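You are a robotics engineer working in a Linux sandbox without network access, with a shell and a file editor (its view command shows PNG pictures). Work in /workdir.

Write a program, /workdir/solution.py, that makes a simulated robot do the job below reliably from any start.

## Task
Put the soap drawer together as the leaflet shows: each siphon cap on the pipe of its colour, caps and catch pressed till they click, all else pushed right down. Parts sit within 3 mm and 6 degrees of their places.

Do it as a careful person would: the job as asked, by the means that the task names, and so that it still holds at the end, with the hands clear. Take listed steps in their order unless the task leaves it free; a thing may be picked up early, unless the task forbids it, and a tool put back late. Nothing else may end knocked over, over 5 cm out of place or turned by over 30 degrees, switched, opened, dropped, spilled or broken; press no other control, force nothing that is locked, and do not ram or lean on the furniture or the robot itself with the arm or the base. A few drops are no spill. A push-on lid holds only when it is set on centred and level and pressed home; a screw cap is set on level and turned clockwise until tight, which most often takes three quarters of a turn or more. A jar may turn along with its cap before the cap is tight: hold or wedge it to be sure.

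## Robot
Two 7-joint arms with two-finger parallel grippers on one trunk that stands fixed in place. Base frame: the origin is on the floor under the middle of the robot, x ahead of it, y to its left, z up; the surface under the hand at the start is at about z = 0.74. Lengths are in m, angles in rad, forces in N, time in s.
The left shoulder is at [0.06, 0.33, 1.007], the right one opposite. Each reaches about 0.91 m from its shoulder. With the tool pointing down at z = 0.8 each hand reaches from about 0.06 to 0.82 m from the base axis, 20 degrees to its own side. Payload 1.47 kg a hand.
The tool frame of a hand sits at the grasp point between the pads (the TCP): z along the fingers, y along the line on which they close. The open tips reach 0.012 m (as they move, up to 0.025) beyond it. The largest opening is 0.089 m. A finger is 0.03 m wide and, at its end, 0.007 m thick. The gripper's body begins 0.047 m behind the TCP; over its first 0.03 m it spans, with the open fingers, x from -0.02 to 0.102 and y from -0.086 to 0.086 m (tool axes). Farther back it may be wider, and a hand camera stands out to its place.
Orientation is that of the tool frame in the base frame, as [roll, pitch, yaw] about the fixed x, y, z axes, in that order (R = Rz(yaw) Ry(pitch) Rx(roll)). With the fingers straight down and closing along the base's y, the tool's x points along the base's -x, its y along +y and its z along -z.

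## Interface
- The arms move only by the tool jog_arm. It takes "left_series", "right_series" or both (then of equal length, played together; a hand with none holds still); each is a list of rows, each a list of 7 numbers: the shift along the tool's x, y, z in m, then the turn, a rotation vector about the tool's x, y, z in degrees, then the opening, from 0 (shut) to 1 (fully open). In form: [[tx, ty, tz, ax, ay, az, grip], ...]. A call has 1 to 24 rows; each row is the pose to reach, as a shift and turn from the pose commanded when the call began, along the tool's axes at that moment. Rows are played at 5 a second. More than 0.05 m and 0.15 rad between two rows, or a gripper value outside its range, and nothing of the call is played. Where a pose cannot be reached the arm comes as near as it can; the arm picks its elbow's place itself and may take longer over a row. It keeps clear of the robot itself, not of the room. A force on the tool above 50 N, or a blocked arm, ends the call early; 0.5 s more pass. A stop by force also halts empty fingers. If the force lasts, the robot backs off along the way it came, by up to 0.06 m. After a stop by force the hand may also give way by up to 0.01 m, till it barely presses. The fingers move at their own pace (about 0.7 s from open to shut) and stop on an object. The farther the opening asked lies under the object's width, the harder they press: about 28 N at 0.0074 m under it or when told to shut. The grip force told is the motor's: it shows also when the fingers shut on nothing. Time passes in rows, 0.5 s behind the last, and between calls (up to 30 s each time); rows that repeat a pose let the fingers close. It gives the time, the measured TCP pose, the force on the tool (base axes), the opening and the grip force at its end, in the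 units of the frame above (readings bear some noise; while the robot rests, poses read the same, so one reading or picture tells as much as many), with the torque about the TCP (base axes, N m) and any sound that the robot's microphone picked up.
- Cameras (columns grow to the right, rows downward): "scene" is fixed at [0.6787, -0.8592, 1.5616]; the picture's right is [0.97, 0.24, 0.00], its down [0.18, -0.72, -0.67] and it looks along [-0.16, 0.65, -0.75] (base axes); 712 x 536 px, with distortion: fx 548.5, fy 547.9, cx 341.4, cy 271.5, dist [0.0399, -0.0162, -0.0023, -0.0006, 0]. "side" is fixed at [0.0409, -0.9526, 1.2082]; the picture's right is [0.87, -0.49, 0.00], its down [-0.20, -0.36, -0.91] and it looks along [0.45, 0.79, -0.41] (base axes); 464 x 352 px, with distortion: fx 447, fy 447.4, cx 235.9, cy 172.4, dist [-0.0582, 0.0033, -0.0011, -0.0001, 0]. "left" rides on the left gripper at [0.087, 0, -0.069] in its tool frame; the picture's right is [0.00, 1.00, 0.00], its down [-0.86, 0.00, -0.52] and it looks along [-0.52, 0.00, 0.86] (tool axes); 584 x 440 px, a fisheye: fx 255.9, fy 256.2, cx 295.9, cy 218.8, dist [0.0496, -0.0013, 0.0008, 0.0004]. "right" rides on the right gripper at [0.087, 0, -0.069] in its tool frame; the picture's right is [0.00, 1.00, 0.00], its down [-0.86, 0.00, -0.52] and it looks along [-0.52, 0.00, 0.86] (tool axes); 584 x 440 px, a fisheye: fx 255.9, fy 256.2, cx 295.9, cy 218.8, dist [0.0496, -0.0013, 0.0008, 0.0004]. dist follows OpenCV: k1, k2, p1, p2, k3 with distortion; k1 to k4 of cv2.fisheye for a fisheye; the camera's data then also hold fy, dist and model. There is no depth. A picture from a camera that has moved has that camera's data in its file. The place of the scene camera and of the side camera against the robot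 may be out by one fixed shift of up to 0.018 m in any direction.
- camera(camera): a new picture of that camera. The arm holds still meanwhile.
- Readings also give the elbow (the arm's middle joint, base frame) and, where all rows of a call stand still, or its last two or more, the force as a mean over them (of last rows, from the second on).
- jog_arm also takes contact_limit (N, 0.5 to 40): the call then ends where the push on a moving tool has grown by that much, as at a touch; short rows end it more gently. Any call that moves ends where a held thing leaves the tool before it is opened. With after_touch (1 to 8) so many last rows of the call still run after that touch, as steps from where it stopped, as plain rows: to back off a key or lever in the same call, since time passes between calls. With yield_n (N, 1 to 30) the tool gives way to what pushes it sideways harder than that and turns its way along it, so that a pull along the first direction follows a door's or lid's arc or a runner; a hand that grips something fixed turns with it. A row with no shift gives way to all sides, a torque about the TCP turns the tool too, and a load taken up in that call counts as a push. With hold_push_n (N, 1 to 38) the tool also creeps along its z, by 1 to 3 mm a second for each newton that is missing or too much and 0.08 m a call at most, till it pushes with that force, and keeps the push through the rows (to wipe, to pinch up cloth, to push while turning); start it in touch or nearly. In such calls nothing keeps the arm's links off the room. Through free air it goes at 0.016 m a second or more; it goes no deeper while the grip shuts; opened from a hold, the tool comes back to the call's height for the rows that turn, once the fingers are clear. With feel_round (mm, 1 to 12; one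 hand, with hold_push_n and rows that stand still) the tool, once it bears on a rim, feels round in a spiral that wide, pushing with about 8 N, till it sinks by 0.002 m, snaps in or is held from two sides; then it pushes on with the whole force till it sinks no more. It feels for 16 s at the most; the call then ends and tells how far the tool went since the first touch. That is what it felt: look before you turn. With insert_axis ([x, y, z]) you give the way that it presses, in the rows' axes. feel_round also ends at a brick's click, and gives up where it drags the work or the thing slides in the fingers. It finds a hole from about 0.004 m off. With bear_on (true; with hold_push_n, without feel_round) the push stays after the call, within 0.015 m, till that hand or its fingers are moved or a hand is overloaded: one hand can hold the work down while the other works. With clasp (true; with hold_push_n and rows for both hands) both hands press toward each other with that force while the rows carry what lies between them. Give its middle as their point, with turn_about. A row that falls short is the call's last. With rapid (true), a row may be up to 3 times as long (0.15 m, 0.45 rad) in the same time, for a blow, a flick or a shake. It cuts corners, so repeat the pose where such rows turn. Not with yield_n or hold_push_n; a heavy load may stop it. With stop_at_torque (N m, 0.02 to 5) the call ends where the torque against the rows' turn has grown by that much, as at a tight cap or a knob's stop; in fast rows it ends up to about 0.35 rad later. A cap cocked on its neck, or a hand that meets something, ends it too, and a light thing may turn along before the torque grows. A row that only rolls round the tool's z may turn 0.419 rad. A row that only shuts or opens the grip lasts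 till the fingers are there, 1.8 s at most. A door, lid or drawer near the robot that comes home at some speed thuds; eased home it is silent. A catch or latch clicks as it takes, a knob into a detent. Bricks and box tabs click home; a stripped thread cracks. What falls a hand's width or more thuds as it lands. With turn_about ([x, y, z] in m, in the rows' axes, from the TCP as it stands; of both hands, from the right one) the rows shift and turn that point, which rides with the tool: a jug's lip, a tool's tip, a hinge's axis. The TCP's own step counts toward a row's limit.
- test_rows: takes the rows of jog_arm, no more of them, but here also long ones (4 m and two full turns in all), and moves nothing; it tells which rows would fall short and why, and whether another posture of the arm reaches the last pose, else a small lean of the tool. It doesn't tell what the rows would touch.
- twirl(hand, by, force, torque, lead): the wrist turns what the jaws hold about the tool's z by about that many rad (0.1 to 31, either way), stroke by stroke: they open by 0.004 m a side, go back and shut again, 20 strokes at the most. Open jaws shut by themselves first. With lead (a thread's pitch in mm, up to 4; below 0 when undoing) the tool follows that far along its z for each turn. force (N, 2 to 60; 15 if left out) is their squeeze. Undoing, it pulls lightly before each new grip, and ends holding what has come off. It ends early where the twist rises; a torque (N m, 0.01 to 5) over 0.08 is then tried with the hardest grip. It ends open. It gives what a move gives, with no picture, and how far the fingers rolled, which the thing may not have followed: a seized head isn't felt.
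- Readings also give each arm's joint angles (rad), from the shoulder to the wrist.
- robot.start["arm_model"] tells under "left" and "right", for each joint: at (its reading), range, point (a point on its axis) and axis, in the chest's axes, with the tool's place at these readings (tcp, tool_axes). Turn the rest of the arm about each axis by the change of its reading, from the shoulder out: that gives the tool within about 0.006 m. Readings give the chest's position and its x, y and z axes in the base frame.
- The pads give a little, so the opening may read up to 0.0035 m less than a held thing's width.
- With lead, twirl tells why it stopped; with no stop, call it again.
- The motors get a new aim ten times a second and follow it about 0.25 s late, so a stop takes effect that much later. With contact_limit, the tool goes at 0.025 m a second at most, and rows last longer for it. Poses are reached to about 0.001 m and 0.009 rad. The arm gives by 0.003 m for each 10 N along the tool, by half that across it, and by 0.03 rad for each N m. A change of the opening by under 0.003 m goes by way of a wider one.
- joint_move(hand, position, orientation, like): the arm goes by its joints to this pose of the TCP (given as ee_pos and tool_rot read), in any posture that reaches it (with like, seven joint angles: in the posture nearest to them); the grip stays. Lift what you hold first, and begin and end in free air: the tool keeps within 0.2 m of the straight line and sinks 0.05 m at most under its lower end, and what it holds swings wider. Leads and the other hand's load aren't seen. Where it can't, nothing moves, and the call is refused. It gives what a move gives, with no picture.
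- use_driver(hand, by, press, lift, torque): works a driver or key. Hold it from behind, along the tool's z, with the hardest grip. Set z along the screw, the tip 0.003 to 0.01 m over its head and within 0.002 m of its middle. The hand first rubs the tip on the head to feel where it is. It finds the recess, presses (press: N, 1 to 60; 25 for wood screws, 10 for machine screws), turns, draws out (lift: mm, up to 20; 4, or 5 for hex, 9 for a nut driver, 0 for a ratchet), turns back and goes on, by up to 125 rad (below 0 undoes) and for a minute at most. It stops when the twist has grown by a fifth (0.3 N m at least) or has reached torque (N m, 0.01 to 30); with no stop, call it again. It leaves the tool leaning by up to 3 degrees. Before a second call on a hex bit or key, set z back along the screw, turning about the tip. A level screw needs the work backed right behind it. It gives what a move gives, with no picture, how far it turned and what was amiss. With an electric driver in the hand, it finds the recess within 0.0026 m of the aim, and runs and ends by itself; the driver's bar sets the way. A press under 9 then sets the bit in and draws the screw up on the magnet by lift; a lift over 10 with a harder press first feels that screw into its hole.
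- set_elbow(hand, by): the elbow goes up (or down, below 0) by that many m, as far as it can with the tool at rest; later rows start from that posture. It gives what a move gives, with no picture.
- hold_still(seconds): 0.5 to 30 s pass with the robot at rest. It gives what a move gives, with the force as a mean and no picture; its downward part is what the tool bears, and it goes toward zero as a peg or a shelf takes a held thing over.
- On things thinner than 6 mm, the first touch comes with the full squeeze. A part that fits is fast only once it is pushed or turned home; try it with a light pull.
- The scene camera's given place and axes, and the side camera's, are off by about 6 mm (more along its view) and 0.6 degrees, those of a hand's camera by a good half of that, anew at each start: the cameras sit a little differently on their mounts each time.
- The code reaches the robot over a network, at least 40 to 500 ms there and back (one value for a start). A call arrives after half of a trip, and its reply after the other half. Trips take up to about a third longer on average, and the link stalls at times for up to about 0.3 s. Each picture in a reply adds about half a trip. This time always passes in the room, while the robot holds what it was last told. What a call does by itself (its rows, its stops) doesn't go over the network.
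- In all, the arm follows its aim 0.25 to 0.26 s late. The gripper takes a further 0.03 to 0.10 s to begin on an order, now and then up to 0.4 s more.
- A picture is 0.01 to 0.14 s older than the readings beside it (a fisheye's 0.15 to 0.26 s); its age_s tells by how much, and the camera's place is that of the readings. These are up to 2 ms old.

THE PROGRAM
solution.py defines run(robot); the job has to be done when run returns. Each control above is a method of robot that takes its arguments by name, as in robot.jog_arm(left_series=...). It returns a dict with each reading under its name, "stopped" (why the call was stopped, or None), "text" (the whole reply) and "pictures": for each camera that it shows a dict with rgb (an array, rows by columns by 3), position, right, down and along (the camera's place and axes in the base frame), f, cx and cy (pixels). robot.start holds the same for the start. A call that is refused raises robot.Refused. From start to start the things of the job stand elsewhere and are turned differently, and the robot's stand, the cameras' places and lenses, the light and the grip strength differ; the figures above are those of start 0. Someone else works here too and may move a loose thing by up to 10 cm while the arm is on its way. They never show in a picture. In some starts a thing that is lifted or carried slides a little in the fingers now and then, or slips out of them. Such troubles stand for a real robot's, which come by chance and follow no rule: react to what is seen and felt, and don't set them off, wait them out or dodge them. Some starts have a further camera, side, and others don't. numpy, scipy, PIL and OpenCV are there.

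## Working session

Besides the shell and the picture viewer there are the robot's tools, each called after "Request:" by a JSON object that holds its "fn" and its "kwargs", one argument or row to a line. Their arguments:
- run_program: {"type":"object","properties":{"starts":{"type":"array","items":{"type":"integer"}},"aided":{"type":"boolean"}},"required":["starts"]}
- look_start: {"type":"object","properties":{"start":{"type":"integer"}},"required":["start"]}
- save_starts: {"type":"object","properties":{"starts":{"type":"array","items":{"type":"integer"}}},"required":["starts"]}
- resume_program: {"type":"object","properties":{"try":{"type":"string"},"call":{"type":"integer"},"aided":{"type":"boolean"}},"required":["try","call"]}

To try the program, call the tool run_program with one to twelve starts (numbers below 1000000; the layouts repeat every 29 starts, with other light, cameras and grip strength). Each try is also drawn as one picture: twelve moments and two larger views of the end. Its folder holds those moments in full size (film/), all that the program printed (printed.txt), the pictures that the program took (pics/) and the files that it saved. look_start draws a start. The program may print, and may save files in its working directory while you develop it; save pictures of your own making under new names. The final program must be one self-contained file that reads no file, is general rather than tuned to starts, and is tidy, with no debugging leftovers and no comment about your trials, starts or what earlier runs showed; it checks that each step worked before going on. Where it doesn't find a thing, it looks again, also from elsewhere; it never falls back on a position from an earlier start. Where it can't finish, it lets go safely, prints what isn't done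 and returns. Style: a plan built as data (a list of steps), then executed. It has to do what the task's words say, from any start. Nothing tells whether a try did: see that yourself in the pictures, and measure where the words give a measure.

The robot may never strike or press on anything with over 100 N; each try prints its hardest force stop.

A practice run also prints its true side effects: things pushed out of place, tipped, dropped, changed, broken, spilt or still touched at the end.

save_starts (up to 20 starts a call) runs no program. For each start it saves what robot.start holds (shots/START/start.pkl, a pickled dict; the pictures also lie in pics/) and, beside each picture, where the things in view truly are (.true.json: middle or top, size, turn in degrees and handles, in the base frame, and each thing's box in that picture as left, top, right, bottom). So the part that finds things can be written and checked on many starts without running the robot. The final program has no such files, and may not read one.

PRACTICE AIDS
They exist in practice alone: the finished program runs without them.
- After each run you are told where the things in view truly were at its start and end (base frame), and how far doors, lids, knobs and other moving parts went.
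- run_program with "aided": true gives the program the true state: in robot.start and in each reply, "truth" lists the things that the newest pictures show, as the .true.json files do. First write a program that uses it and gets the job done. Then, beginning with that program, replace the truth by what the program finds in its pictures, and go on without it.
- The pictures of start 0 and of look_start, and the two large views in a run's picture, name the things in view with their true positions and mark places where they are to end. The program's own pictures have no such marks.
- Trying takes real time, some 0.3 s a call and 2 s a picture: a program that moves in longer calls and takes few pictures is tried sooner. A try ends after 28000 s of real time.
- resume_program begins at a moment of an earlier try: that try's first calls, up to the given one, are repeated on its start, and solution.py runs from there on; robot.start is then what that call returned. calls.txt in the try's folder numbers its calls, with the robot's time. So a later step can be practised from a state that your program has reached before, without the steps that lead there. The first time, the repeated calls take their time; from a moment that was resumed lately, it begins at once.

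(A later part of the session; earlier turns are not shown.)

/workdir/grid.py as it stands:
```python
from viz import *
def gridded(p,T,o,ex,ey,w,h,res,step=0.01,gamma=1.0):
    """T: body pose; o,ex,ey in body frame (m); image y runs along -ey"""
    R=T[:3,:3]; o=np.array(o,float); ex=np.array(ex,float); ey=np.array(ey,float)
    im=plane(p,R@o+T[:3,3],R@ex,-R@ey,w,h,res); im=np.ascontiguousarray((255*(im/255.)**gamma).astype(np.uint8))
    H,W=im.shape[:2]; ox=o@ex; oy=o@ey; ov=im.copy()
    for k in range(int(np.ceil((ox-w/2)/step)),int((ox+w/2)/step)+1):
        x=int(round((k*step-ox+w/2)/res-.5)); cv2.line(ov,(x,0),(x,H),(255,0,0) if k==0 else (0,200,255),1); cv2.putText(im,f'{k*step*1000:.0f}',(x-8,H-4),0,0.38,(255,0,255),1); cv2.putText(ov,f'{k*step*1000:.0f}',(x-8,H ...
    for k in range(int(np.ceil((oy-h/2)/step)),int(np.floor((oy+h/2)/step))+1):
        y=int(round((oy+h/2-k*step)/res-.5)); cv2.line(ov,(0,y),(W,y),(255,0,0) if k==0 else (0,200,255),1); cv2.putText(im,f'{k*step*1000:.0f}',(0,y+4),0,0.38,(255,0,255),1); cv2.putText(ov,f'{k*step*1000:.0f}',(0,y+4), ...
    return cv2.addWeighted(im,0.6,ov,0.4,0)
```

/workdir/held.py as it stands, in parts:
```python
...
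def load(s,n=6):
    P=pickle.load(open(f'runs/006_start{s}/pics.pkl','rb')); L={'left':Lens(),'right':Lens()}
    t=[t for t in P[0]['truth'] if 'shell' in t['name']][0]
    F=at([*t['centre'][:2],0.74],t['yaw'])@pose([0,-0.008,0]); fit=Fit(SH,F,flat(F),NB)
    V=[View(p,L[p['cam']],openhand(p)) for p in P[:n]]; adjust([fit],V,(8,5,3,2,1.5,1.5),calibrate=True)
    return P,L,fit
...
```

```bash
cd /workdir && cat src/70_look.py dev.py fd.py collect.py
```

```text
# ---------------------------------------------------------------- looking

CLEARLY_SEEN = 0.4
SURVEY_SPOTS = ((0.52, 0.06), (0.72, 0.1), (0.72, 0.4), (0.5, 0.38))


def picture(cell, hand):
    reply = cell.robot.camera(camera=hand.side)
    return View(reply["pictures"][hand.side], hand.lens, Boxes.joined([hand.boxes(), cell.other(hand).body()]))


def looking(hand, point, distance, heading, lean):
    """The tool frame from which the camera sees the point, a little above the fingers."""
    rotation = turn(heading * Z) @ turn(lean * Y) @ DOWN
    return pose(point - rotation @ carry(hand.camera, [0, -0.12 * distance, distance]), rotation)


def viewpoints(cell, hand, kind, frame, distance, earlier):
    """Free tool frames to look at a thing from: first those near at hand that show much of it, and anew."""
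    middle, other = carry(frame, kind.shape.middle), cell.other(hand)
    tools = [looking(hand, middle, distance, heading, lean) for heading in np.arange(16) * np.pi / 8
             for lean in (0.5, 0.25, 0.0, -0.25, -0.5, -0.75)]
    things, busy = cell.things(), whole_arm(other) if other.load else Boxes.joined([])
    screens = Boxes.joined([cell.screens(kind)] + [other.body()] * bool(other.load))
    choices = []
    for tool, joints, fine in zip(tools, *hand.chain.solve(tools)):
        boxes = outfit(hand).at(tool)
        if not fine or hand.chain.slack(tool) < 0 or boxes.lowest() < SAFE_HEIGHT or room(boxes, things) < 0.02:
            continue
        if Boxes.joined([boxes, hand.chain.links(joints)]).clearance(busy, 0.05) < 0.03:
            continue
        eye = (tool @ hand.camera)[:3, 3]
        index, outline = kind.shape.edges_from(carry(inverse(frame), eye))
        points = carry(frame, kind.shape.points[index[outline]])
        shown = ~Boxes.joined([screens, boxes]).hide(eye, points)
        if shown.mean() > 0.15:
            spread = np.linalg.eigvalsh(np.cov(unit(points[shown] - eye).T))[1:].prod() ** 0.25
            news = min([np.linalg.norm(np.cross(unit(eye - middle), unit(view.frame[:3, 3] - middle)))
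                        for view in earlier] + [0.8])
            choices.append((np.log(shown.mean() * spread * (news + 0.05)) - 0.07 * effort(hand, tool, joints), tool))
    return [tool for _, tool in sorted(choices, key=lambda choice: -choice[0])]


def look_at(cell, hands, kind, frame, distance, earlier):
    """A picture of a thing by the first of the hands that gets to a viewpoint, or None."""
    for hand in hands:
        for tool in [tool for extra in (0, 0.05, 0.12) for tool in
                     viewpoints(cell, hand, kind, frame, distance + extra, earlier)[:2]][:2]:
            try:
                travel(cell, hand, tool, aside=not cell.other(hand).load)
                return picture(cell, hand)
            except Trouble:
                pass
    return None


def nearest_hands(cell, point):
    return sorted(cell.hands, key=lambda hand: np.linalg.norm(hand.chain.shoulder - point) + bool(hand.load))


def survey(cell):
    """Pictures of the whole table, straight down from high above."""
    views, rotation = [], turn(np.pi * Z) @ turn(0.54 * Y) @ DOWN
    for hand in (hand for hand in cell.hands if not hand.load):
        park(cell, cell.other(hand))
        hand.asked = IDLE_OPENING
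        for x, y in SURVEY_SPOTS:
            eye = hand.outward * y + [x, 0, TABLE + 0.41]
            travel(cell, hand, pose(eye - rotation @ hand.camera[:3, 3], rotation))
            views.append(picture(cell, hand))
    return views


def search(cell, kind, views, rests, within=np.inf):
    """The best fit of a thing anywhere so near its last known place, or None."""
    near = carry(cell.at.get(kind, np.eye(4)), kind.shape.middle)
    others = {other: frame for other, frame in cell.at.items() if other is not kind}
    walls = [other.shape.boxes.at(frame).grown(0.005) for other, frame in others.items()
             if other in (SHELL, PANEL) and kind.shape.colour == "white"]
    fits = identify(kind, rests, views, cell.ground.floors(others, near, within),
                    Boxes.joined([cell.screens(kind), *walls]))
    return fits[0] if fits else None


def calibrate(cell):
    """Learns how the two cameras really sit, from pictures of the shell from several sides."""
    views = []
    for hand in cell.hands[::-1]:
        own = []
        for _ in range(4):
            own += filter(None, [look_at(cell, [hand], SHELL, cell.at[SHELL], 0.22, own)])
        views += own
    fit = settled(SHELL, cell.at[SHELL], cell.screens(SHELL))
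    former = [(hand.lens.twist, hand.lens.weight) for hand in cell.hands]
    adjust([fit], views, (12, 8, 5, 3, 2, 1.5), calibrate=True)
    if fit.score < CLEARLY_SEEN:
        for hand, (twist_before, weight) in zip(cell.hands, former):
            hand.lens.twist, hand.lens.weight = twist_before, weight
        raise Trouble("the shell was not seen clearly")
    cell.note(SHELL, fit.frame)


def take_stock(cell):
    """Finds the table, the shell and then every other thing."""
    cell.at.clear()
    views = survey(cell)
    cell.ground = Ground(views)
    shell = search(cell, SHELL, views[:4], rests_of(SHELL)[:1])
    if shell is None:
        raise Trouble("the shell was not found")
    cell.note(SHELL, shell.frame)
    calibrate(cell)
    for kind in (RACK, PANEL, BLUE_CAP, YELLOW_CAP, SIEVE, CUP, COVER, CATCH, ORANGE, GREEN, DIVIDER):
        for rests in (rests_of(kind)[:3 if kind in (CATCH, DIVIDER) else 1], rests_of(kind)):
            fit = search(cell, kind, views, rests)
            if fit and fit.score > 0.25:
                cell.note(kind, fit.frame)
                break


def half_turns(kind, frame):
    """The frame, and those half a turn from it in which the thing may look much the same."""
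    axes = {DIVIDER: (X, Y, Z), ORANGE: (X,), GREEN: (X,), COVER: (Z,), PANEL: (Z,)}.get(kind, ())
    about = pose(kind.shape.middle)
    return [frame] + [frame @ about @ pose(rotation=turn(np.pi * axis)) @ inverse(about) for axis in axes]


def refit(cell, kind, views, frames):
    """The best fit of a resting thing that starts from one of the frames."""
    fits = [settled(kind, frame, cell.screens(kind)) for frame in frames]
    for fit in fits:
        adjust([fit], views)
    return max(fits, key=lambda fit: fit.score)


def locate(cell, kind):
    """Looks closely at a thing, and farther and farther round if it is not there; gives the views of it."""
    views = []
    for attempt, within in enumerate((0.14, 0.14, 0.3, np.inf, 0.14, 0.14)):
        if kind in cell.at:
            hands = nearest_hands(cell, cell.at[kind][:3, 3])
            distance = 0.3 if within > 0.2 else 0.22 if kind is SHELL else 0.17
            views += filter(None, [look_at(cell, hands, kind, cell.at[kind], distance, views[-2:])])
            fit = refit(cell, kind, views[-2:], half_turns(kind, cell.at[kind]))
            if fit.score > CLEARLY_SEEN - 0.02 * attempt:
                cell.note(kind, fit.frame)
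                if attempt or stands_firmly(kind, fit.frame):
                    return views[-2:]
                continue
        if within == np.inf or kind not in cell.at:
            views, within = survey(cell), np.inf
        fit = search(cell, kind, views, rests_of(kind)[:1 if kind is SHELL else None], within)
        if fit and fit.score > 0.25:
            cell.note(kind, fit.frame)
    raise Trouble(f"the {kind.name} was not found")


def gauge(cell, hand, views, turned=False):
    """Measures how the held thing sits between the pads; false if the pictures do not show it."""
    kind, grasp, axes = hand.load.kind, hand.load.grasp, hand.frame[:3, :3]
    contact = hand.frame @ pose(Z * (tip_reach(grasp.width) - 0.007))

    def fitted(frame):
        fit = Fit(kind.shape, frame, leeway(frame, axes, (0.005, 0.001, 0.005), (0.02, 0.1, 0.02)), cell.screens(kind))
        adjust([fit], views)
        return fit

    starts = half_turns(kind, hand.held()) if turned else [hand.held()]
    fit = max(map(fitted, starts), key=lambda fit: fit.score)
    if fit.score < CLEARLY_SEEN + 0.1:
        slides = [contact @ twist([x, 0, z, 0, swing, 0]) @ inverse(contact) @ fit.prior for x in (-0.008, 0, 0.008)
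                  for z in (0, 0.008) for swing in (-0.4, -0.2, 0, 0.2, 0.4)]
        slid = max(map(fitted, slides), key=lambda fit: fit.score)
        fit = slid if slid.score > fit.score + 0.03 else fit
    if fit.score > 0.25:
        hand.load.grasp = Grasp(inverse(fit.frame) @ hand.frame, grasp.width)
    return fit.score > 0.25
import glob, pickle, json, time
for _f in sorted(glob.glob('/workdir/src/[0-9]*.py')): exec(compile(open(_f).read(),_f,'exec'))
from viz import sheet, project, plane, facing
from grid import gridded
np.set_printoptions(precision=3,suppress=True,linewidth=170)
CAMT=pose([0.087,0,-0.069],np.c_[[0,1,0],[-0.8559,0,-0.5171],[-0.5171,0,0.8559]])
def corrected(p,v):
    q=dict(p); F=v.frame; q.update(position=F[:3,3],right=F[:3,0],down=F[:3,1],along=F[:3,2]); return q
def overlay(v,items,scale=3,pad=15,size=None,dots=True):
    pts=np.concatenate([v.pixels(carry(f,s.corners)) for s,f in items[:1]])
    lo=np.maximum(pts.min(0)-pad,0).astype(int); hi=np.minimum(pts.max(0)+pad,v.rgb.shape[1::-1]).astype(int)
    if (hi-lo).min()<4: return np.zeros((10,10,3),np.uint8)
    if size: scale=min(size[0]/(hi-lo)[0],size[1]/(hi-lo)[1])
    M=np.array([[scale,0,-lo[0]*scale],[0,scale,-lo[1]*scale]],float)
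    im=cv2.warpAffine((v.rgb*255).astype(np.uint8),M,tuple(((hi-lo)*scale).astype(int).tolist()),flags=cv2.INTER_CUBIC)
    for s,f in items:
        eye=v.frame[:3,3]; idx,o=s.edges_from(carry(inverse(f),eye)); P=carry(f,s.points[idx]); h=v.blockers.hide(eye,P)
        for u,oo,hh in zip((v.pixels(P)-lo)*scale,o,h):
            if not hh: cv2.circle(im,(int(u[0]*16),int(u[1]*16)),14,(0,255,0) if oo else (255,0,255),-1,cv2.LINE_AA,4)
    return im
def paramfit(make,p0,free,fits,views,which=0,its=4,reach=2):
    """offline: fit dimensions; make(dict)->Shape. Uses faces' displacement."""
    p=dict(p0)
    for it in range(its):
        sh=make(p); 
        for f in [fits[which]]: f.shape=sh
        sets=[e for k,e in adjust(fits,views,(reach,)) if k==which]; F=fits[which].frame
        # displacement of edge points per parameter
        def owner(s):
            A=np.array([e[0] for q in s.prisms if q.drawn for e in q.edges]); B=np.array([e[1] for q in s.prisms if q.drawn for e in q.edges]); return A,B
        A,B=owner(sh); d=B-A; t=(((sh.points[:,None]-A)*d).sum(2)/(d*d).sum(1)).clip(0,1)
        j=np.linalg.norm(A+t[...,None]*d-sh.points[:,None],axis=2).argmin(1); t=t[np.arange(len(j)),j][:,None]
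        D=[]
        for k in free:
            q=dict(p); q[k]+=0.01; A2,B2=owner(make(q)); D.append(((A2[j]*(1-t)+B2[j]*t)-sh.points)/0.01)
        H=np.eye(len(free)+6)*0.3; H[:6,:6]=fits[which].weight; g=np.zeros(len(H))
        for e in sets:
            r,J,_=misfit(e,F); J=np.c_[J,np.stack([(J[:,:3]*x[e.index]).sum(1) for x in D],1)]; w=e.trust/(1+(r/0.7)**2)**2
            H+=J.T@(J*w[:,None]); g+=J.T@(r*w)
        s=-np.linalg.solve(H,g); fits[which].frame=F@twist(s[:6])
        for k,x in zip(free,s[6:]): p[k]+=x
    sd=np.sqrt(np.diag(np.linalg.inv(H)))[6:]
    print(' '.join(f'{k}={p[k]:.2f}({x:.2f})' for k,x in zip(free,sd))); fits[which].shape=make(p)
    return p
def flat(F,sz=1e-5,st=1e-5): return leeway(F,np.eye(3),[.1,.1,sz],[st,st,1])
def openhand(p):
    G=pose(p['position'],np.c_[p['right'],p['down'],p['along']])@inverse(CAMT)
    return Boxes.spanning(np.array([[[-20,20],[s*41,s*64],[-35,16]] for s in (1,-1)]+[[[-30,40],[-90,90],[-150,-30]]])/1000).at(G)
exec(open('/workdir/dev.py').read())
NAMES={'soap drawer shell':SHELL,'grey draining rack':RACK,'blue siphon cap':BLUE_CAP,'yellow siphon cap':YELLOW_CAP,'long grey divider':DIVIDER,'short orange divider':ORANGE,'green liquid gate':GREEN,'black powder sieve':SIEVE,'purple gel cup':CUP,'teal softener cover':COVER,'red release catch':CATCH,'white front panel':PANEL}
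STARTS=(58,60,61,63,65,69,70,71,76,79,80,83)
def data(s):
    pics,start=pickle.load(open(f'/workdir/runs/008_start{s}/pics.pkl','rb'))
    L={'left':Lens(),'right':Lens()}; C={k:Chain(start,k) for k in L}; V=[]; T={}
    for p in pics:
        b=[]
        for side,(fr,op,j) in p['hands'].items():
            b.append(hand_boxes(round(op,3)).at(fr))
            if side!=p['cam']: b.append(C[side].links(j))
        v=View(p,L[p['cam']],Boxes.joined(b)); v.tag=p['tag']; v.cam=p['cam']; V.append(v)
        for t in p['truth']:
            if t['name'] in NAMES: T[NAMES[t['name']]]=t
    return V,T,L,start

import pickle, time
LOG=open('log.txt','w')
def log(*a): print(*a,file=LOG,flush=True)
def run(robot):
    cell=Cell(robot); pics=[]; T={}
    np.set_printoptions(precision=3,suppress=True,linewidth=170)
    play=Hand.play
    def logged(h,frames,**o):
        ok=play(h,frames,**o); log('play',h.side,len(frames),h.reply['time'],np.round(gap(h.frame,frames[-1]),4),h.frame[:3,3],h.joints,h.chain.solve(h.frame)[0][0],h.reply['stopped']); return ok
    Hand.play=logged
    tr=Hand.reaches_along
    def ra(h,frames):
        picks = np.unique(np.linspace(0, len(frames) - 1, min(len(frames), 24)).round().astype(int))
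        r=robot.test_rows(**h.rows(h.frame,[frames[k] for k in picks])); log('test',{k:v for k,v in r.items() if k not in ('text','truth')}); return not str(r.get(f'{h.side} hand would fall short')).startswith('row')
    Hand.reaches_along=ra
    def snap(h,tag):
        r=robot.camera(camera=h.side); p=r['pictures'][h.side]
        for t in r['truth']: T[t['name']]=t
        p.update(cam=h.side,tag=tag,truth=r['truth'],hands={g.side:(g.frame,g.opening,g.joints) for g in cell.hands}); pics.append(p)
        pickle.dump((pics,{k:v for k,v in robot.start.items()}),open('pics.pkl','wb'))
    for h in cell.hands: h.asked=IDLE_OPENING
    park(cell,cell.hands[1])
    for h in cell.hands:
        for x,y in ((0.52,0.06),(0.72,0.1),(0.72,0.4),(0.5,0.38)):
            R=turn(np.pi*Z)@turn(0.54*Y)@DOWN
            travel(cell,h,pose(h.outward*y+[x,0,TABLE+0.41]-R@h.camera[:3,3],R)); snap(h,'survey')
        if h.side=='left': park(cell,h)
    c=np.array(T['soap drawer shell']['centre']); t=T.get('soap drawer leaflet',dict(centre=[0.9,0],yaw=-93))
    cell.at[LEAFLET]=standing(*t['centre'][:2],TABLE,np.radians(t['yaw']))
    cell.clutter=Boxes.spanning([[(0.2,1.0),(-0.7,0.7),(0.7,0.81)],[(0.94,1.1),(0.25,0.6),(0.7,0.99)]])
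    for h in cell.hands[::-1]:
        seen=[]
        for k in range(4):
            like=lambda f: min([np.linalg.norm(f[:3,0]-g[:3,0])+np.linalg.norm(f[:3,2]-g[:3,2])*1.5 for g in seen]+[2.0])
            f=next(viewpoints(cell,h,c,0.22,like)); travel(cell,h,f); snap(h,'cal'); seen.append(f)
    h=cell.hands[0]; c=np.array(T['long grey divider']['centre']); seen=[]
    for k in range(2):
        like=lambda f: min([np.linalg.norm((f@h.camera)[:3,2]-(g@h.camera)[:3,2]) for g in seen]+[0.8])-(f@h.camera)[2,2]
        f=next(viewpoints(cell,h,c,0.2,like),None)
        if f is None: break
        travel(cell,h,f); snap(h,'long'); seen.append(f)
```

```bash
cd /workdir && cat t2.py && python t2.py | cut -c1-330 && cat t4.py && ls shots/0 shots/0/pics && cat runs/008_start58/log.txt | head -20 && cat viz.py
```

```text
import pickle, json, glob, numpy as np, cv2
T={}
for s in range(29):
    d={}
    for f in glob.glob(f'shots/{s}/pics/*.true.json'):
        for t in json.load(open(f))['things']: d[t['name']]=t
    T[s]=d
names=sorted(set(n for d in T.values() for n in d))
for n in names:
    if 'leaflet' in n or 'orange' in n or 'green' in n:
        print(n,set((T[s][n]['tilt'],T[s][n]['centre'][2]) for s in T if n in T[s])); 
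        if 'leaflet' not in n: continue
    print(n, set(tuple(T[s][n]['size']) for s in T if n in T[s]))
    o=[]
    for s in T:
        if n in T[s]:
            t=T[s][n]
            o.append(f"{s}:({t['centre'][0]:.2f},{t['centre'][1]:.2f}"+(f",z{t['centre'][2]}" if 'long' in n or 'catch' in n else '')+(f",{t['yaw']:.0f}" if 'cap' not in n else '')+(f",T{t['tilt']}" if t['tilt'] else '')+')')
    print('  ',' '.join(o))
black powder sieve {(0.076, 0.043, 0.04)}
   0:(0.75,-0.38,128) 1:(0.51,-0.24,-168) 2:(0.76,-0.14,-137) 3:(0.84,-0.12,-76) 4:(0.60,-0.23,54) 5:(0.64,-0.23,-168) 6:(0.64,-0.25,-36) 7:(0.74,-0.07,-77) 8:(0.79,-0.36,-19) 9:(0.63,-0.20,116) 10:(0.60,-0.38,-110) 11:(0.70,-0.30,-112) 12:(0.91,-0.31,44) 13:(0.70,-0.27,5) 14:(0.69,-0.28,167) 15:(0.84,-0.30,-139) 16:(0.51,-0.34,
blue siphon cap {(0.024, 0.024, 0.032)}
   0:(0.45,-0.20) 1:(0.41,-0.11) 2:(0.59,-0.14) 3:(0.52,-0.18) 4:(0.45,-0.05) 5:(0.39,-0.13) 6:(0.49,-0.08) 7:(0.41,-0.14) 8:(0.43,-0.10) 9:(0.48,-0.09) 10:(0.35,-0.08) 11:(0.49,-0.09) 12:(0.55,-0.26) 13:(0.56,-0.23) 14:(0.41,-0.16) 15:(0.43,-0.06) 16:(0.38,-0.04) 17:(0.47,0.03) 18:(0.54,-0.17) 19:(0.42,-0.25) 20:(0.51,-0.07) 21
green liquid gate {(0, 0.77)}
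grey draining rack {(0.17, 0.25, 0.024)}
   0:(0.57,0.14,-90) 1:(0.47,0.30,-83) 3:(0.69,0.21,-77) 4:(0.57,0.22,-91) 5:(0.49,0.24,-69) 6:(0.48,0.29,-101) 7:(0.59,0.22,-68) 8:(0.59,0.20,-95) 10:(0.48,0.24,-98) 11:(0.65,0.16,-108) 12:(0.62,0.11,-97) 13:(0.62,0.23,-110) 14:(0.63,0.27,-107) 15:(0.65,0.19,-89) 16:(0.55,0.30,-84) 17:(0.64,0.38,-73) 18:(0.63,0.22,-92) 19:(0.55
guest soap {(0.075, 0.05, 0.022)}
   25:(0.55,0.97,-82)
long grey divider {(0.015, 0.202, 0.048)}
   0:(0.73,-0.01,z0.748,106,T90) 1:(0.62,0.32,z0.752,-175,T79) 2:(0.87,0.33,z0.747,91,T90) 3:(0.60,0.13,z0.758,12,T90) 4:(0.42,0.20,z0.75,-175,T101) 5:(0.69,0.14,z0.747,-82,T90) 6:(0.68,0.29,z0.747,83,T90) 7:(0.65,0.21,z0.754,-155,T90) 8:(0.41,0.27,z0.747,-78,T90) 9:(0.78,0.42,z0.752,-94,T102) 10:(0.69,0.26,z0.747,-71,T90) 11:(0
peg tub {(0.1, 0.13, 0.035)}
   20:(0.65,-0.94,-90)
purple gel cup {(0.046, 0.06, 0.036)}
   0:(0.63,-0.33,-33) 1:(0.64,-0.17,-57) 2:(0.52,-0.13,129) 3:(0.51,-0.02,79) 4:(0.72,-0.21,83) 5:(0.82,-0.26,86) 6:(0.52,-0.19,-11) 7:(0.72,-0.31,-74) 8:(0.60,-0.20,29) 9:(0.74,-0.04,-72) 10:(0.62,-0.26,-33) 11:(0.87,-0.34,47) 12:(0.55,-0.50,-18) 13:(0.73,-0.14,-153) 14:(0.78,-0.17,142) 15:(0.74,-0.15,171) 16:(0.76,-0.02,-25) 1
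red line peg {(0.08, 0.024, 0.016)}
   20:(0.46,-0.96,-65)
red release catch {(0.028, 0.015, 0.028)}
   0:(0.74,0.14,z0.754,62) 1:(0.68,0.07,z0.754,145) 2:(0.72,0.24,z0.762,54) 3:(0.83,0.01,z0.754,-26) 4:(0.61,0.23,z0.762,-48) 5:(0.71,0.31,z0.754,3) 6:(0.53,0.24,z0.762,-168) 7:(0.70,0.13,z0.754,-72,T90) 8:(0.74,0.05,z0.754,-144) 9:(0.70,0.14,z0.754,165) 10:(0.46,0.20,z0.762,22) 11:(0.73,0.09,z0.762,-54) 12:(0.79,-0.05,z0.754,-7
short orange divider {(0, 0.772)}
soap drawer leaflet {(0, 0.873)}
soap drawer leaflet {(0.42, 0.193, 0.265)}
   1:(0.87,0.06,-89) 6:(0.85,0.12,-89)
soap drawer shell {(0.168, 0.226, 0.052)}
   0:(0.52,-0.06,-93) 1:(0.52,0.07,-99) 2:(0.66,0.03,98) 3:(0.68,-0.05,-90) 4:(0.60,-0.07,-95) 5:(0.53,-0.01,-93) 6:(0.54,0.05,-89) 7:(0.58,-0.07,-90) 8:(0.58,0.00,-90) 9:(0.57,0.08,-173) 10:(0.61,-0.06,173) 11:(0.64,-0.06,90) 12:(0.63,-0.12,-79) 13:(0.54,-0.04,-90) 14:(0.62,0.01,-95) 15:(0.61,0.01,-91) 16:(0.57,0.00,-97) 17:(0.
teal softener cover {(0.074, 0.102, 0.029)}
   0:(0.49,-0.37,-104) 1:(0.69,-0.35,-99) 2:(0.66,-0.36,-100) 3:(0.66,-0.40,73) 4:(0.56,-0.40,162) 5:(0.45,-0.32,111) 6:(0.48,-0.30,0) 7:(0.55,-0.35,99) 8:(0.53,-0.36,3) 9:(0.61,-0.33,-24) 10:(0.41,-0.20,44) 11:(0.65,-0.42,47) 12:(0.65,-0.48,102) 13:(0.57,-0.35,64) 14:(0.56,-0.35,-2) 15:(0.57,-0.27,-108) 16:(0.77,-0.27,44) 17:(0
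white front panel {(0.182, 0.024, 0.068)}
   0:(0.46,-0.55,74) 1:(0.40,-0.23,-99) 2:(0.58,-0.23,178) 3:(0.58,-0.27,-6) 4:(0.44,-0.42,104) 5:(0.58,-0.16,7) 6:(0.33,-0.05,-93) 7:(0.41,-0.39,-101) 8:(0.40,-0.26,-86) 9:(0.51,-0.28,-93) 10:(0.46,-0.44,-110) 11:(0.52,-0.29,-68) 12:(0.68,-0.37,-162) 13:(0.43,-0.43,72) 14:(0.45,-0.34,95) 15:(0.55,-0.43,26) 16:(0.39,-0.23,90) 17
yellow siphon cap {(0.024, 0.024, 0.032)}
   0:(0.56,-0.21) 1:(0.54,-0.10) 2:(0.68,-0.15) 3:(0.74,-0.24) 4:(0.48,-0.28) 5:(0.55,-0.23) 6:(0.38,-0.07) 7:(0.55,-0.22) 8:(0.45,-0.17) 9:(0.69,-0.13) 10:(0.46,0.03) 11:(0.70,-0.18) 12:(0.66,-0.27) 13:(0.51,-0.19) 14:(0.54,-0.12) 15:(0.66,-0.14) 16:(0.60,-0.18) 17:(0.52,-0.15) 18:(0.70,-0.16) 19:(0.53,-0.21) 20:(0.54,-0.16) 21
exec(open('fd.py').read())
import sys
def say(s,k,t,fits,t0):
    d=1000*np.linalg.norm(carry(fits[0].frame,k.shape.middle)-t['centre'])
    if d<5 and k is not DIVIDER and fits[0].score>0.3: return
    print(s,'%-17s %.1fs y%4d T%3d'%(k.name,time.time()-t0,t['yaw'],t['tilt']),' | '.join('%.2f d%.0f y%.0f T%.0f'%(f.score,1000*np.linalg.norm(carry(f.frame,k.shape.middle)-t['centre']),np.degrees(np.arctan2(-f.frame[0,1],f.frame[1,1])),np.degrees(np.arccos(f.frame[2,2]))) for f in fits[:4]))
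out={}
for s in map(int,sys.argv[1:]):
    V,T,L,_=data(s); S=[v for v in V if v.tag=='survey']
    G=Ground(S); back=G.back_row; bare=G.bare; t0=time.time()
    fits=identify(SHELL,rests_of(SHELL)[:1],S[:4],G.floors({}),back,count=3)
    F=fits[0].frame; f=Fit(SHELL.shape,F,flat(F,3e-4,1e-3),back)
    adjust([f],[v for v in V if v.tag=='cal'],(12,8,5,3,2,1.5),calibrate=True); say(s,SHELL,T[SHELL],[f],t0)
    at={SHELL:f.frame}
    for k in (RACK,PANEL,BLUE_CAP,YELLOW_CAP,SIEVE,CUP,COVER,CATCH,ORANGE,GREEN,DIVIDER):
        t0=time.time(); R=rests_of(k); R=R[:3] if k in (DIVIDER,CATCH) else R[:1]
        bl=Boxes.joined([back]+[q.shape.boxes.at(F).grown(0.005*(q in (SHELL,PANEL))) for q,F in at.items()])
        fits=identify(k,R,S,G.floors(at)[:-1],bl); say(s,k,T[k],fits,t0); at[k]=fits[0].frame
    cv2.imwrite(f'v/g{s}.png',(np.dstack([G.bare,G.inland>0.012,G.bare])*255).astype(np.uint8)[::-1,::-1])
    pickle.dump(({k.name:F for k,F in at.items()},{k:(l.twist,l.weight) for k,l in L.items()},bare),open(f'found{s}.pkl','wb'))
shots/0:
pics
start.pkl

shots/0/pics:
000_left.json
000_left.png
000_left.true.json
000_right.json
000_right.png
000_right.true.json
000_scene.json
000_scene.png
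000_scene.true.json
000_side.json
000_side.png
000_side.true.json
test {'stopped': None, 'every row is in reach': '', 'pictures': {}}
play right 13 3.5 [0.001 0.002] [ 0.36  -0.519  1.04 ] [ 0.534 -0.702 -0.812  2.213 -0.489  1.464 -1.662] [-0.564 -0.425  0.001  2.243  0.002  1.323 -2.136] None
test {'stopped': None, 'left hand would fall short': 'row 23 (row 23: joint 7 at its end (1 is at the shoulder); short by 0.002 m and 1.798 rad; another posture of the arm reaches the last pose)', 'pictures': {}}
test {'stopped': None, 'left hand would fall short': 'row 24 (row 24: joint 7 at its end (1 is at the shoulder); short by 0.002 m and 1.798 rad; another posture of the arm reaches the last pose)', 'pictures': {}}
test {'stopped': None, 'left hand would fall short': 'row 11, 12, 13, 14, 15, 16, 17, 18, 19, 20, 21, 22, 23 (row 11: joint 7 at its end (1 is at the shoulder); short by 0.002 m and 0.122 rad; another posture of the arm reaches the last pose)', 'pictures': {}}
test {'stopped': None, 'left hand would fall short': 'row 13, 14, 15, 16, 17, 18, 19, 20, 21, 22, 23, 24 (row 13: joint 7 at its end (1 is at the shoulder); short by 0.002 m and 0.279 rad; another posture of the arm reaches the last pose)', 'pictures': {}}
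test {'stopped': None, 'left hand would fall short': 'row 23 (row 23: joint 7 at its end (1 is at the shoulder); short by 0.002 m and 1.798 rad; another posture of the arm reaches the last pose)', 'pictures': {}}
test {'stopped': None, 'left hand would fall short': 'row 24 (row 24: joint 7 at its end (1 is at the shoulder); short by 0.002 m and 1.798 rad; another posture of the arm reaches the last pose)', 'pictures': {}}
test {'stopped': None, 'left hand would fall short': 'row 11, 12, 13, 14, 15, 16, 17, 18, 19, 20, 21, 22, 23 (row 11: joint 7 at its end (1 is at the shoulder); short by 0.002 m and 0.122 rad; another posture of the arm reaches the last pose)', 'pictures': {}}
test {'stopped': None, 'left hand would fall short': 'row 13, 14, 15, 16, 17, 18, 19, 20, 21, 22, 23, 24 (row 13: joint 7 at its end (1 is at the shoulder); short by 0.002 m and 0.279 rad; another posture of the arm reaches the last pose)', 'pictures': {}}
play left 3 6.0 [0.001 0.003] [0.457 0.068 1.071] [ 0.499 -0.014  0.084  1.759  0.002  1.393 -2.559] [ 0.581 -0.015  0.004  1.759 -0.     1.393 -2.556] None
test {'stopped': None, 'every row is in reach': '', 'pictures': {}}
play left 8 12.2 [0.002 0.008] [0.48  0.06  1.046] [-0.112 -0.321  0.723  2.243 -0.148  0.698  0.719] [ 0.7   -0.232 -0.02   2.225 -0.484  0.768  0.961] None
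test {'stopped': None, 'every row is in reach': '', 'pictures': {}}
play left 6 14.7 [0.003 0.007] [0.683 0.102 1.046] [-0.169  0.353  0.674  1.627 -0.607  0.812  0.757] [ 0.462  0.283 -0.072  1.651 -0.275  0.727  0.566] None
test {'stopped': None, 'every row is in reach': '', 'pictures': {}}
play left 8 17.5 [0.004 0.002] [0.682 0.396 1.044] [-0.771  0.169  0.688  1.869 -0.084  0.606 -0.063] [-0.138  0.131  0.019  1.871  0.1    0.606 -0.185] None
test {'stopped': None, 'every row is in reach': '', 'pictures': {}}
play left 6 19.8 [0.003 0.002] [0.46  0.383 1.046] [-0.653 -0.707  0.419  2.562  0.581  0.773 -0.579] [-0.159 -0.65  -0.003  2.592  0.129  0.667 -0.24 ] None
test {'stopped': None, 'every row is in reach': '', 'pictures': {}}
import numpy as np, cv2, pickle
def project(p,X):
    X=np.asarray(X,float); d=X-p['position']
    x=d@p['right']; y=d@p['down']; z=d@p['along']; k=p['dist']
    if p['model']=='fisheye':
        r=np.hypot(x,y)+1e-12; t=np.arctan2(r,z); t2=t*t
        s=t*(1+t2*(k[0]+t2*(k[1]+t2*(k[2]+t2*k[3]))))/r; u=x*s; v=y*s
    else:
        a=x/z;b=y/z;r2=a*a+b*b; f=1+r2*(k[0]+r2*(k[1]+r2*k[4]))
        u=a*f+2*k[2]*a*b+k[3]*(r2+2*a*a); v=b*f+k[2]*(r2+2*b*b)+2*k[3]*a*b
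    return np.stack([p['cx']+p['f']*u,p['cy']+p['fy']*v],-1)
def plane(p,o,ex,ey,w,h,res):
    a=(np.arange(int(w/res))+.5)*res-w/2; b=(np.arange(int(h/res))+.5)*res-h/2
    X=np.asarray(o)+a[None,:,None]*np.asarray(ex)+b[:,None,None]*np.asarray(ey)
    uv=project(p,X).astype(np.float32)
    return cv2.remap(p['rgb'],uv[...,0],uv[...,1],cv2.INTER_CUBIC)
def facing(p,c,w,h,res):
    d=np.asarray(c)-p['position']; d/=np.linalg.norm(d)
    ex=np.cross(d,[0,0,1.]) if abs(d[2])<0.97 else -p['right']; ex=ex-d*(ex@d); ex/=np.linalg.norm(ex); ey=np.cross(d,ex)
    return plane(p,c,ex,ey,w,h,res)
def sheet(ims,n,fn,lab=None):
    h=max(i.shape[0] for i in ims); w=max(i.shape[1] for i in ims); out=[]
    for k,i in enumerate(ims):
        o=np.zeros((h,w,3),np.uint8); o[:i.shape[0],:i.shape[1]]=i
        cv2.putText(o,str(lab[k] if lab else k),(4,16),0,0.55,(0,255,0),1); out.append(o)
    while len(out)%n: out.append(out[0]*0)
    cv2.imwrite(fn,np.vstack([np.hstack(out[k:k+n]) for k in range(0,len(out),n)])[:,:,::-1])
```

View /workdir/start0/pics/000_scene.png

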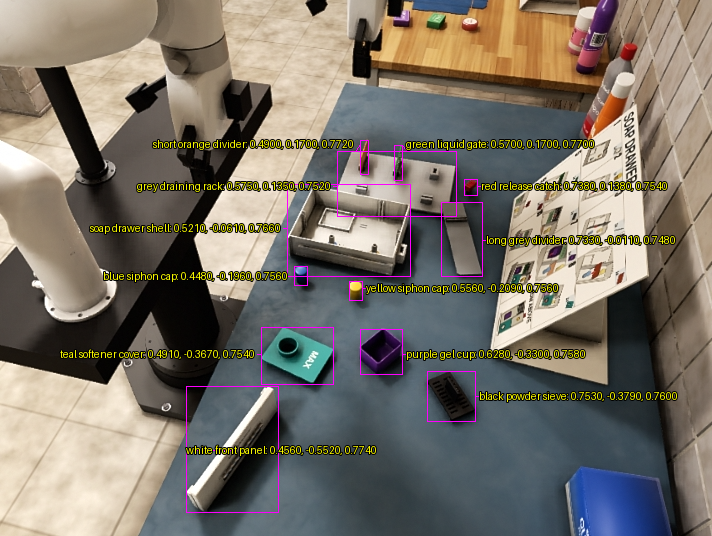

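```bash
cd /workdir && python t2.py | grep -A1 -E "^(soap drawer shell|long grey|red release catch|white front|black)" | cut -c1-1100; python - <<'E'
import pickle,json
s=pickle.load(open('/workdir/shots/0/start.pkl','rb'))
print(s.keys()); print(s['arm_model']['left']['range'])
print(json.load(open('/workdir/shots/0/pics/000_scene.true.json'))['things'][:3])
print(s['text'][:600])
E
```

```text
black powder sieve {(0.076, 0.043, 0.04)}
   0:(0.75,-0.38,128) 1:(0.51,-0.24,-168) 2:(0.76,-0.14,-137) 3:(0.84,-0.12,-76) 4:(0.60,-0.23,54) 5:(0.64,-0.23,-168) 6:(0.64,-0.25,-36) 7:(0.74,-0.07,-77) 8:(0.79,-0.36,-19) 9:(0.63,-0.20,116) 10:(0.60,-0.38,-110) 11:(0.70,-0.30,-112) 12:(0.91,-0.31,44) 13:(0.70,-0.27,5) 14:(0.69,-0.28,167) 15:(0.84,-0.30,-139) 16:(0.51,-0.34,-71) 17:(0.72,-0.24,168) 18:(0.78,-0.34,-92) 19:(0.68,-0.23,-150) 20:(0.68,-0.22,89) 21:(0.77,-0.22,153) 22:(0.66,-0.41,62) 23:(0.58,-0.28,-160) 24:(0.63,-0.31,144) 25:(0.76,-0.29,101) 26:(0.72,-0.32,-109) 27:(0.63,-0.21,2) 28:(0.71,-0.17,75)
--
long grey divider {(0.015, 0.202, 0.048)}
   0:(0.73,-0.01,z0.748,106,T90) 1:(0.62,0.32,z0.752,-175,T79) 2:(0.87,0.33,z0.747,91,T90) 3:(0.60,0.13,z0.758,12,T90) 4:(0.42,0.20,z0.75,-175,T101) 5:(0.69,0.14,z0.747,-82,T90) 6:(0.68,0.29,z0.747,83,T90) 7:(0.65,0.21,z0.754,-155,T90) 8:(0.41,0.27,z0.747,-78,T90) 9:(0.78,0.42,z0.752,-94,T102) 10:(0.69,0.26,z0.747,-71,T90) 11:(0.53,0.10,z0.753,76,T104) 12:(0.72,0.20,z0.752,-121,T79) 13:(0.73,0.29,z0.754,-129,T107) 14:(0.41,0.04,z0.747,95,T90) 15:(0.59,0.39,z0.747,18,T90) 16:(0.54,0.20,z0.752,96,T102) 17:(0.43,0.22,z0.747,88,T90) 18:(0.55,0.16,z0.771,-110,T17) 19:(0.73,0.27,z0.747,95,T90) 20:(0.76,0.06,z0.747,88,T90) 21:(0.83,0.29,z0.747,-112,T90) 22:(0.53,0.12,z0.772,-94) 23:(0.39,0.25,z0.747,-92,T90) 24:(0.55,0.21,z0.772,-89) 25:(0.86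,0.18,z0.747,-92,T90) 26:(0.71,0.26,z0.749,-144,T93) 27:(0.62,0.23,z0.747,-167,T90) 28:(0.74,0.18,z0.755,102,T90)
--
red release catch {(0.028, 0.015, 0.028)}
   0:(0.74,0.14,z0.754,62) 1:(0.68,0.07,z0.754,145) 2:(0.72,0.24,z0.762,54) 3:(0.83,0.01,z0.754,-26) 4:(0.61,0.23,z0.762,-48) 5:(0.71,0.31,z0.754,3) 6:(0.53,0.24,z0.762,-168) 7:(0.70,0.13,z0.754,-72,T90) 8:(0.74,0.05,z0.754,-144) 9:(0.70,0.14,z0.754,165) 10:(0.46,0.20,z0.762,22) 11:(0.73,0.09,z0.762,-54) 12:(0.79,-0.05,z0.754,-75) 13:(0.70,-0.03,z0.754,64) 14:(0.61,0.13,z0.754,10) 15:(0.60,0.23,z0.762,-10) 16:(0.76,0.29,z0.754,82) 17:(0.74,0.40,z0.762,171) 18:(0.68,0.24,z0.762,35) 19:(0.69,-0.00,z0.754,-43) 20:(0.61,0.40,z0.762,-138) 21:(0.68,0.32,z0.754,-89,T90) 22:(0.68,0.04,z0.754,-55) 23:(0.70,0.37,z0.762,-68) 24:(0.61,0.41,z0.754,51) 25:(0.75,0.18,z0.762,-50) 26:(0.66,0.16,z0.762,-120) 27:(0.62,0.40,z0.762,135) 28:(0.60,0.37,z0.754,-130)
--
soap drawer shell {(0.168, 0.226, 0.052)}
   0:(0.52,-0.06,-93) 1:(0.52,0.07,-99) 2:(0.66,0.03,98) 3:(0.68,-0.05,-90) 4:(0.60,-0.07,-95) 5:(0.53,-0.01,-93) 6:(0.54,0.05,-89) 7:(0.58,-0.07,-90) 8:(0.58,0.00,-90) 9:(0.57,0.08,-173) 10:(0.61,-0.06,173) 11:(0.64,-0.06,90) 12:(0.63,-0.12,-79) 13:(0.54,-0.04,-90) 14:(0.62,0.01,-95) 15:(0.61,0.01,-91) 16:(0.57,0.00,-97) 17:(0.64,0.12,107) 18:(0.58,-0.02,-104) 19:(0.48,0.01,-172) 20:(0.56,0.08,-92) 21:(0.62,-0.01,75) 22:(0.53,-0.12,-2) 23:(0.56,0.09,-84) 24:(0.59,0.02,-16) 25:(0.72,-0.09,77) 26:(0.59,-0.07,89) 27:(0.54,0.10,-88) 28:(0.66,-0.00,-90)
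--
white front panel {(0.182, 0.024, 0.068)}
   0:(0.46,-0.55,74) 1:(0.40,-0.23,-99) 2:(0.58,-0.23,178) 3:(0.58,-0.27,-6) 4:(0.44,-0.42,104) 5:(0.58,-0.16,7) 6:(0.33,-0.05,-93) 7:(0.41,-0.39,-101) 8:(0.40,-0.26,-86) 9:(0.51,-0.28,-93) 10:(0.46,-0.44,-110) 11:(0.52,-0.29,-68) 12:(0.68,-0.37,-162) 13:(0.43,-0.43,72) 14:(0.45,-0.34,95) 15:(0.55,-0.43,26) 16:(0.39,-0.23,90) 17:(0.46,-0.15,-89) 18:(0.46,-0.39,81) 19:(0.63,-0.15,-179) 20:(0.48,-0.23,92) 21:(0.70,-0.46,12) 22:(0.50,-0.50,41) 23:(0.37,-0.28,-95) 24:(0.42,-0.18,-172) 25:(0.60,-0.32,167) 26:(0.43,-0.29,-106) 27:(0.36,0.10,-76) 28:(0.49,-0.29,-88)
dict_keys(['stopped', 'text', 'time', 'left_ee_pos', 'left_tool_rot', 'left_force', 'left_moment', 'left_opening', 'left_grip_force', 'left_joint angles', 'left_elbow', 'right_ee_pos', 'right_tool_rot', 'right_force', 'right_moment', 'right_opening', 'right_grip_force', 'right_joint angles', 'right_elbow', 'chest position', 'chest axes', 'pictures', 'arm_model'])
[[-3.05433, 3.05433], [-2.02458, 2.05949], [-3.05433, 3.05433], [-0.05236, 3.15905], [-3.05433, 3.05433], [-1.65806, 3.10669], [-3.05433, 3.05433]]
[{'name': 'soap drawer shell', 'centre': [0.521, -0.061, 0.766], 'size': [0.168, 0.226, 0.052], 'yaw': -93.0, 'tilt': 0, 'foot_top_z': [0.74, 0.792], 'box': [287, 184, 410, 276]}, {'name': 'long grey divider', 'centre': [0.733, -0.011, 0.748], 'size': [0.015, 0.202, 0.048], 'yaw': 106.0, 'tilt': 90, 'foot_top_z': [0.737, 0.758], 'box': [441, 202, 482, 276]}, {'name': 'short orange divider', 'centre': [0.49, 0.17, 0.772], 'size': [0.068, 0.003, 0.048], 'yaw': -90.0, 'tilt': 0, 'foot_top_z': [0.748, 0.796], 'box': [360, 140, 368, 174]}]
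time: 0.0
left_ee_pos: [0.5066, 0.0818, 1.0596]
left_tool_rot: [3.142, 0.0, -3.142]
left_force: [0.1, -0.4, -0.4]
left_moment: [-0.06, 0.05, 0.01]
left_opening: 0.089
left_grip_force: 0.0
left_joint angles: [0.115, 0.119, 0.421, 1.646, -0.049, 1.388, -2.599]
left_elbow: [0.1374, 0.2954, 1.2923]
right_ee_pos: [0.3697, -0.2784, 1.0743]
right_tool_rot: [-3.142, 0.0, -3.142]
right_force: [0.1, 0.1, 0.2]
right_moment: [0.0, 0.0, -0.05]
right_opening: 0.089
right_grip_force: 0.0
right_joint angles: [1.248, -0.833, -0.693, 2.211, -0.492, 1.627, -2.431]
right_elbow: [0.0323, -0.5198, 1.2339]
chest pos
```

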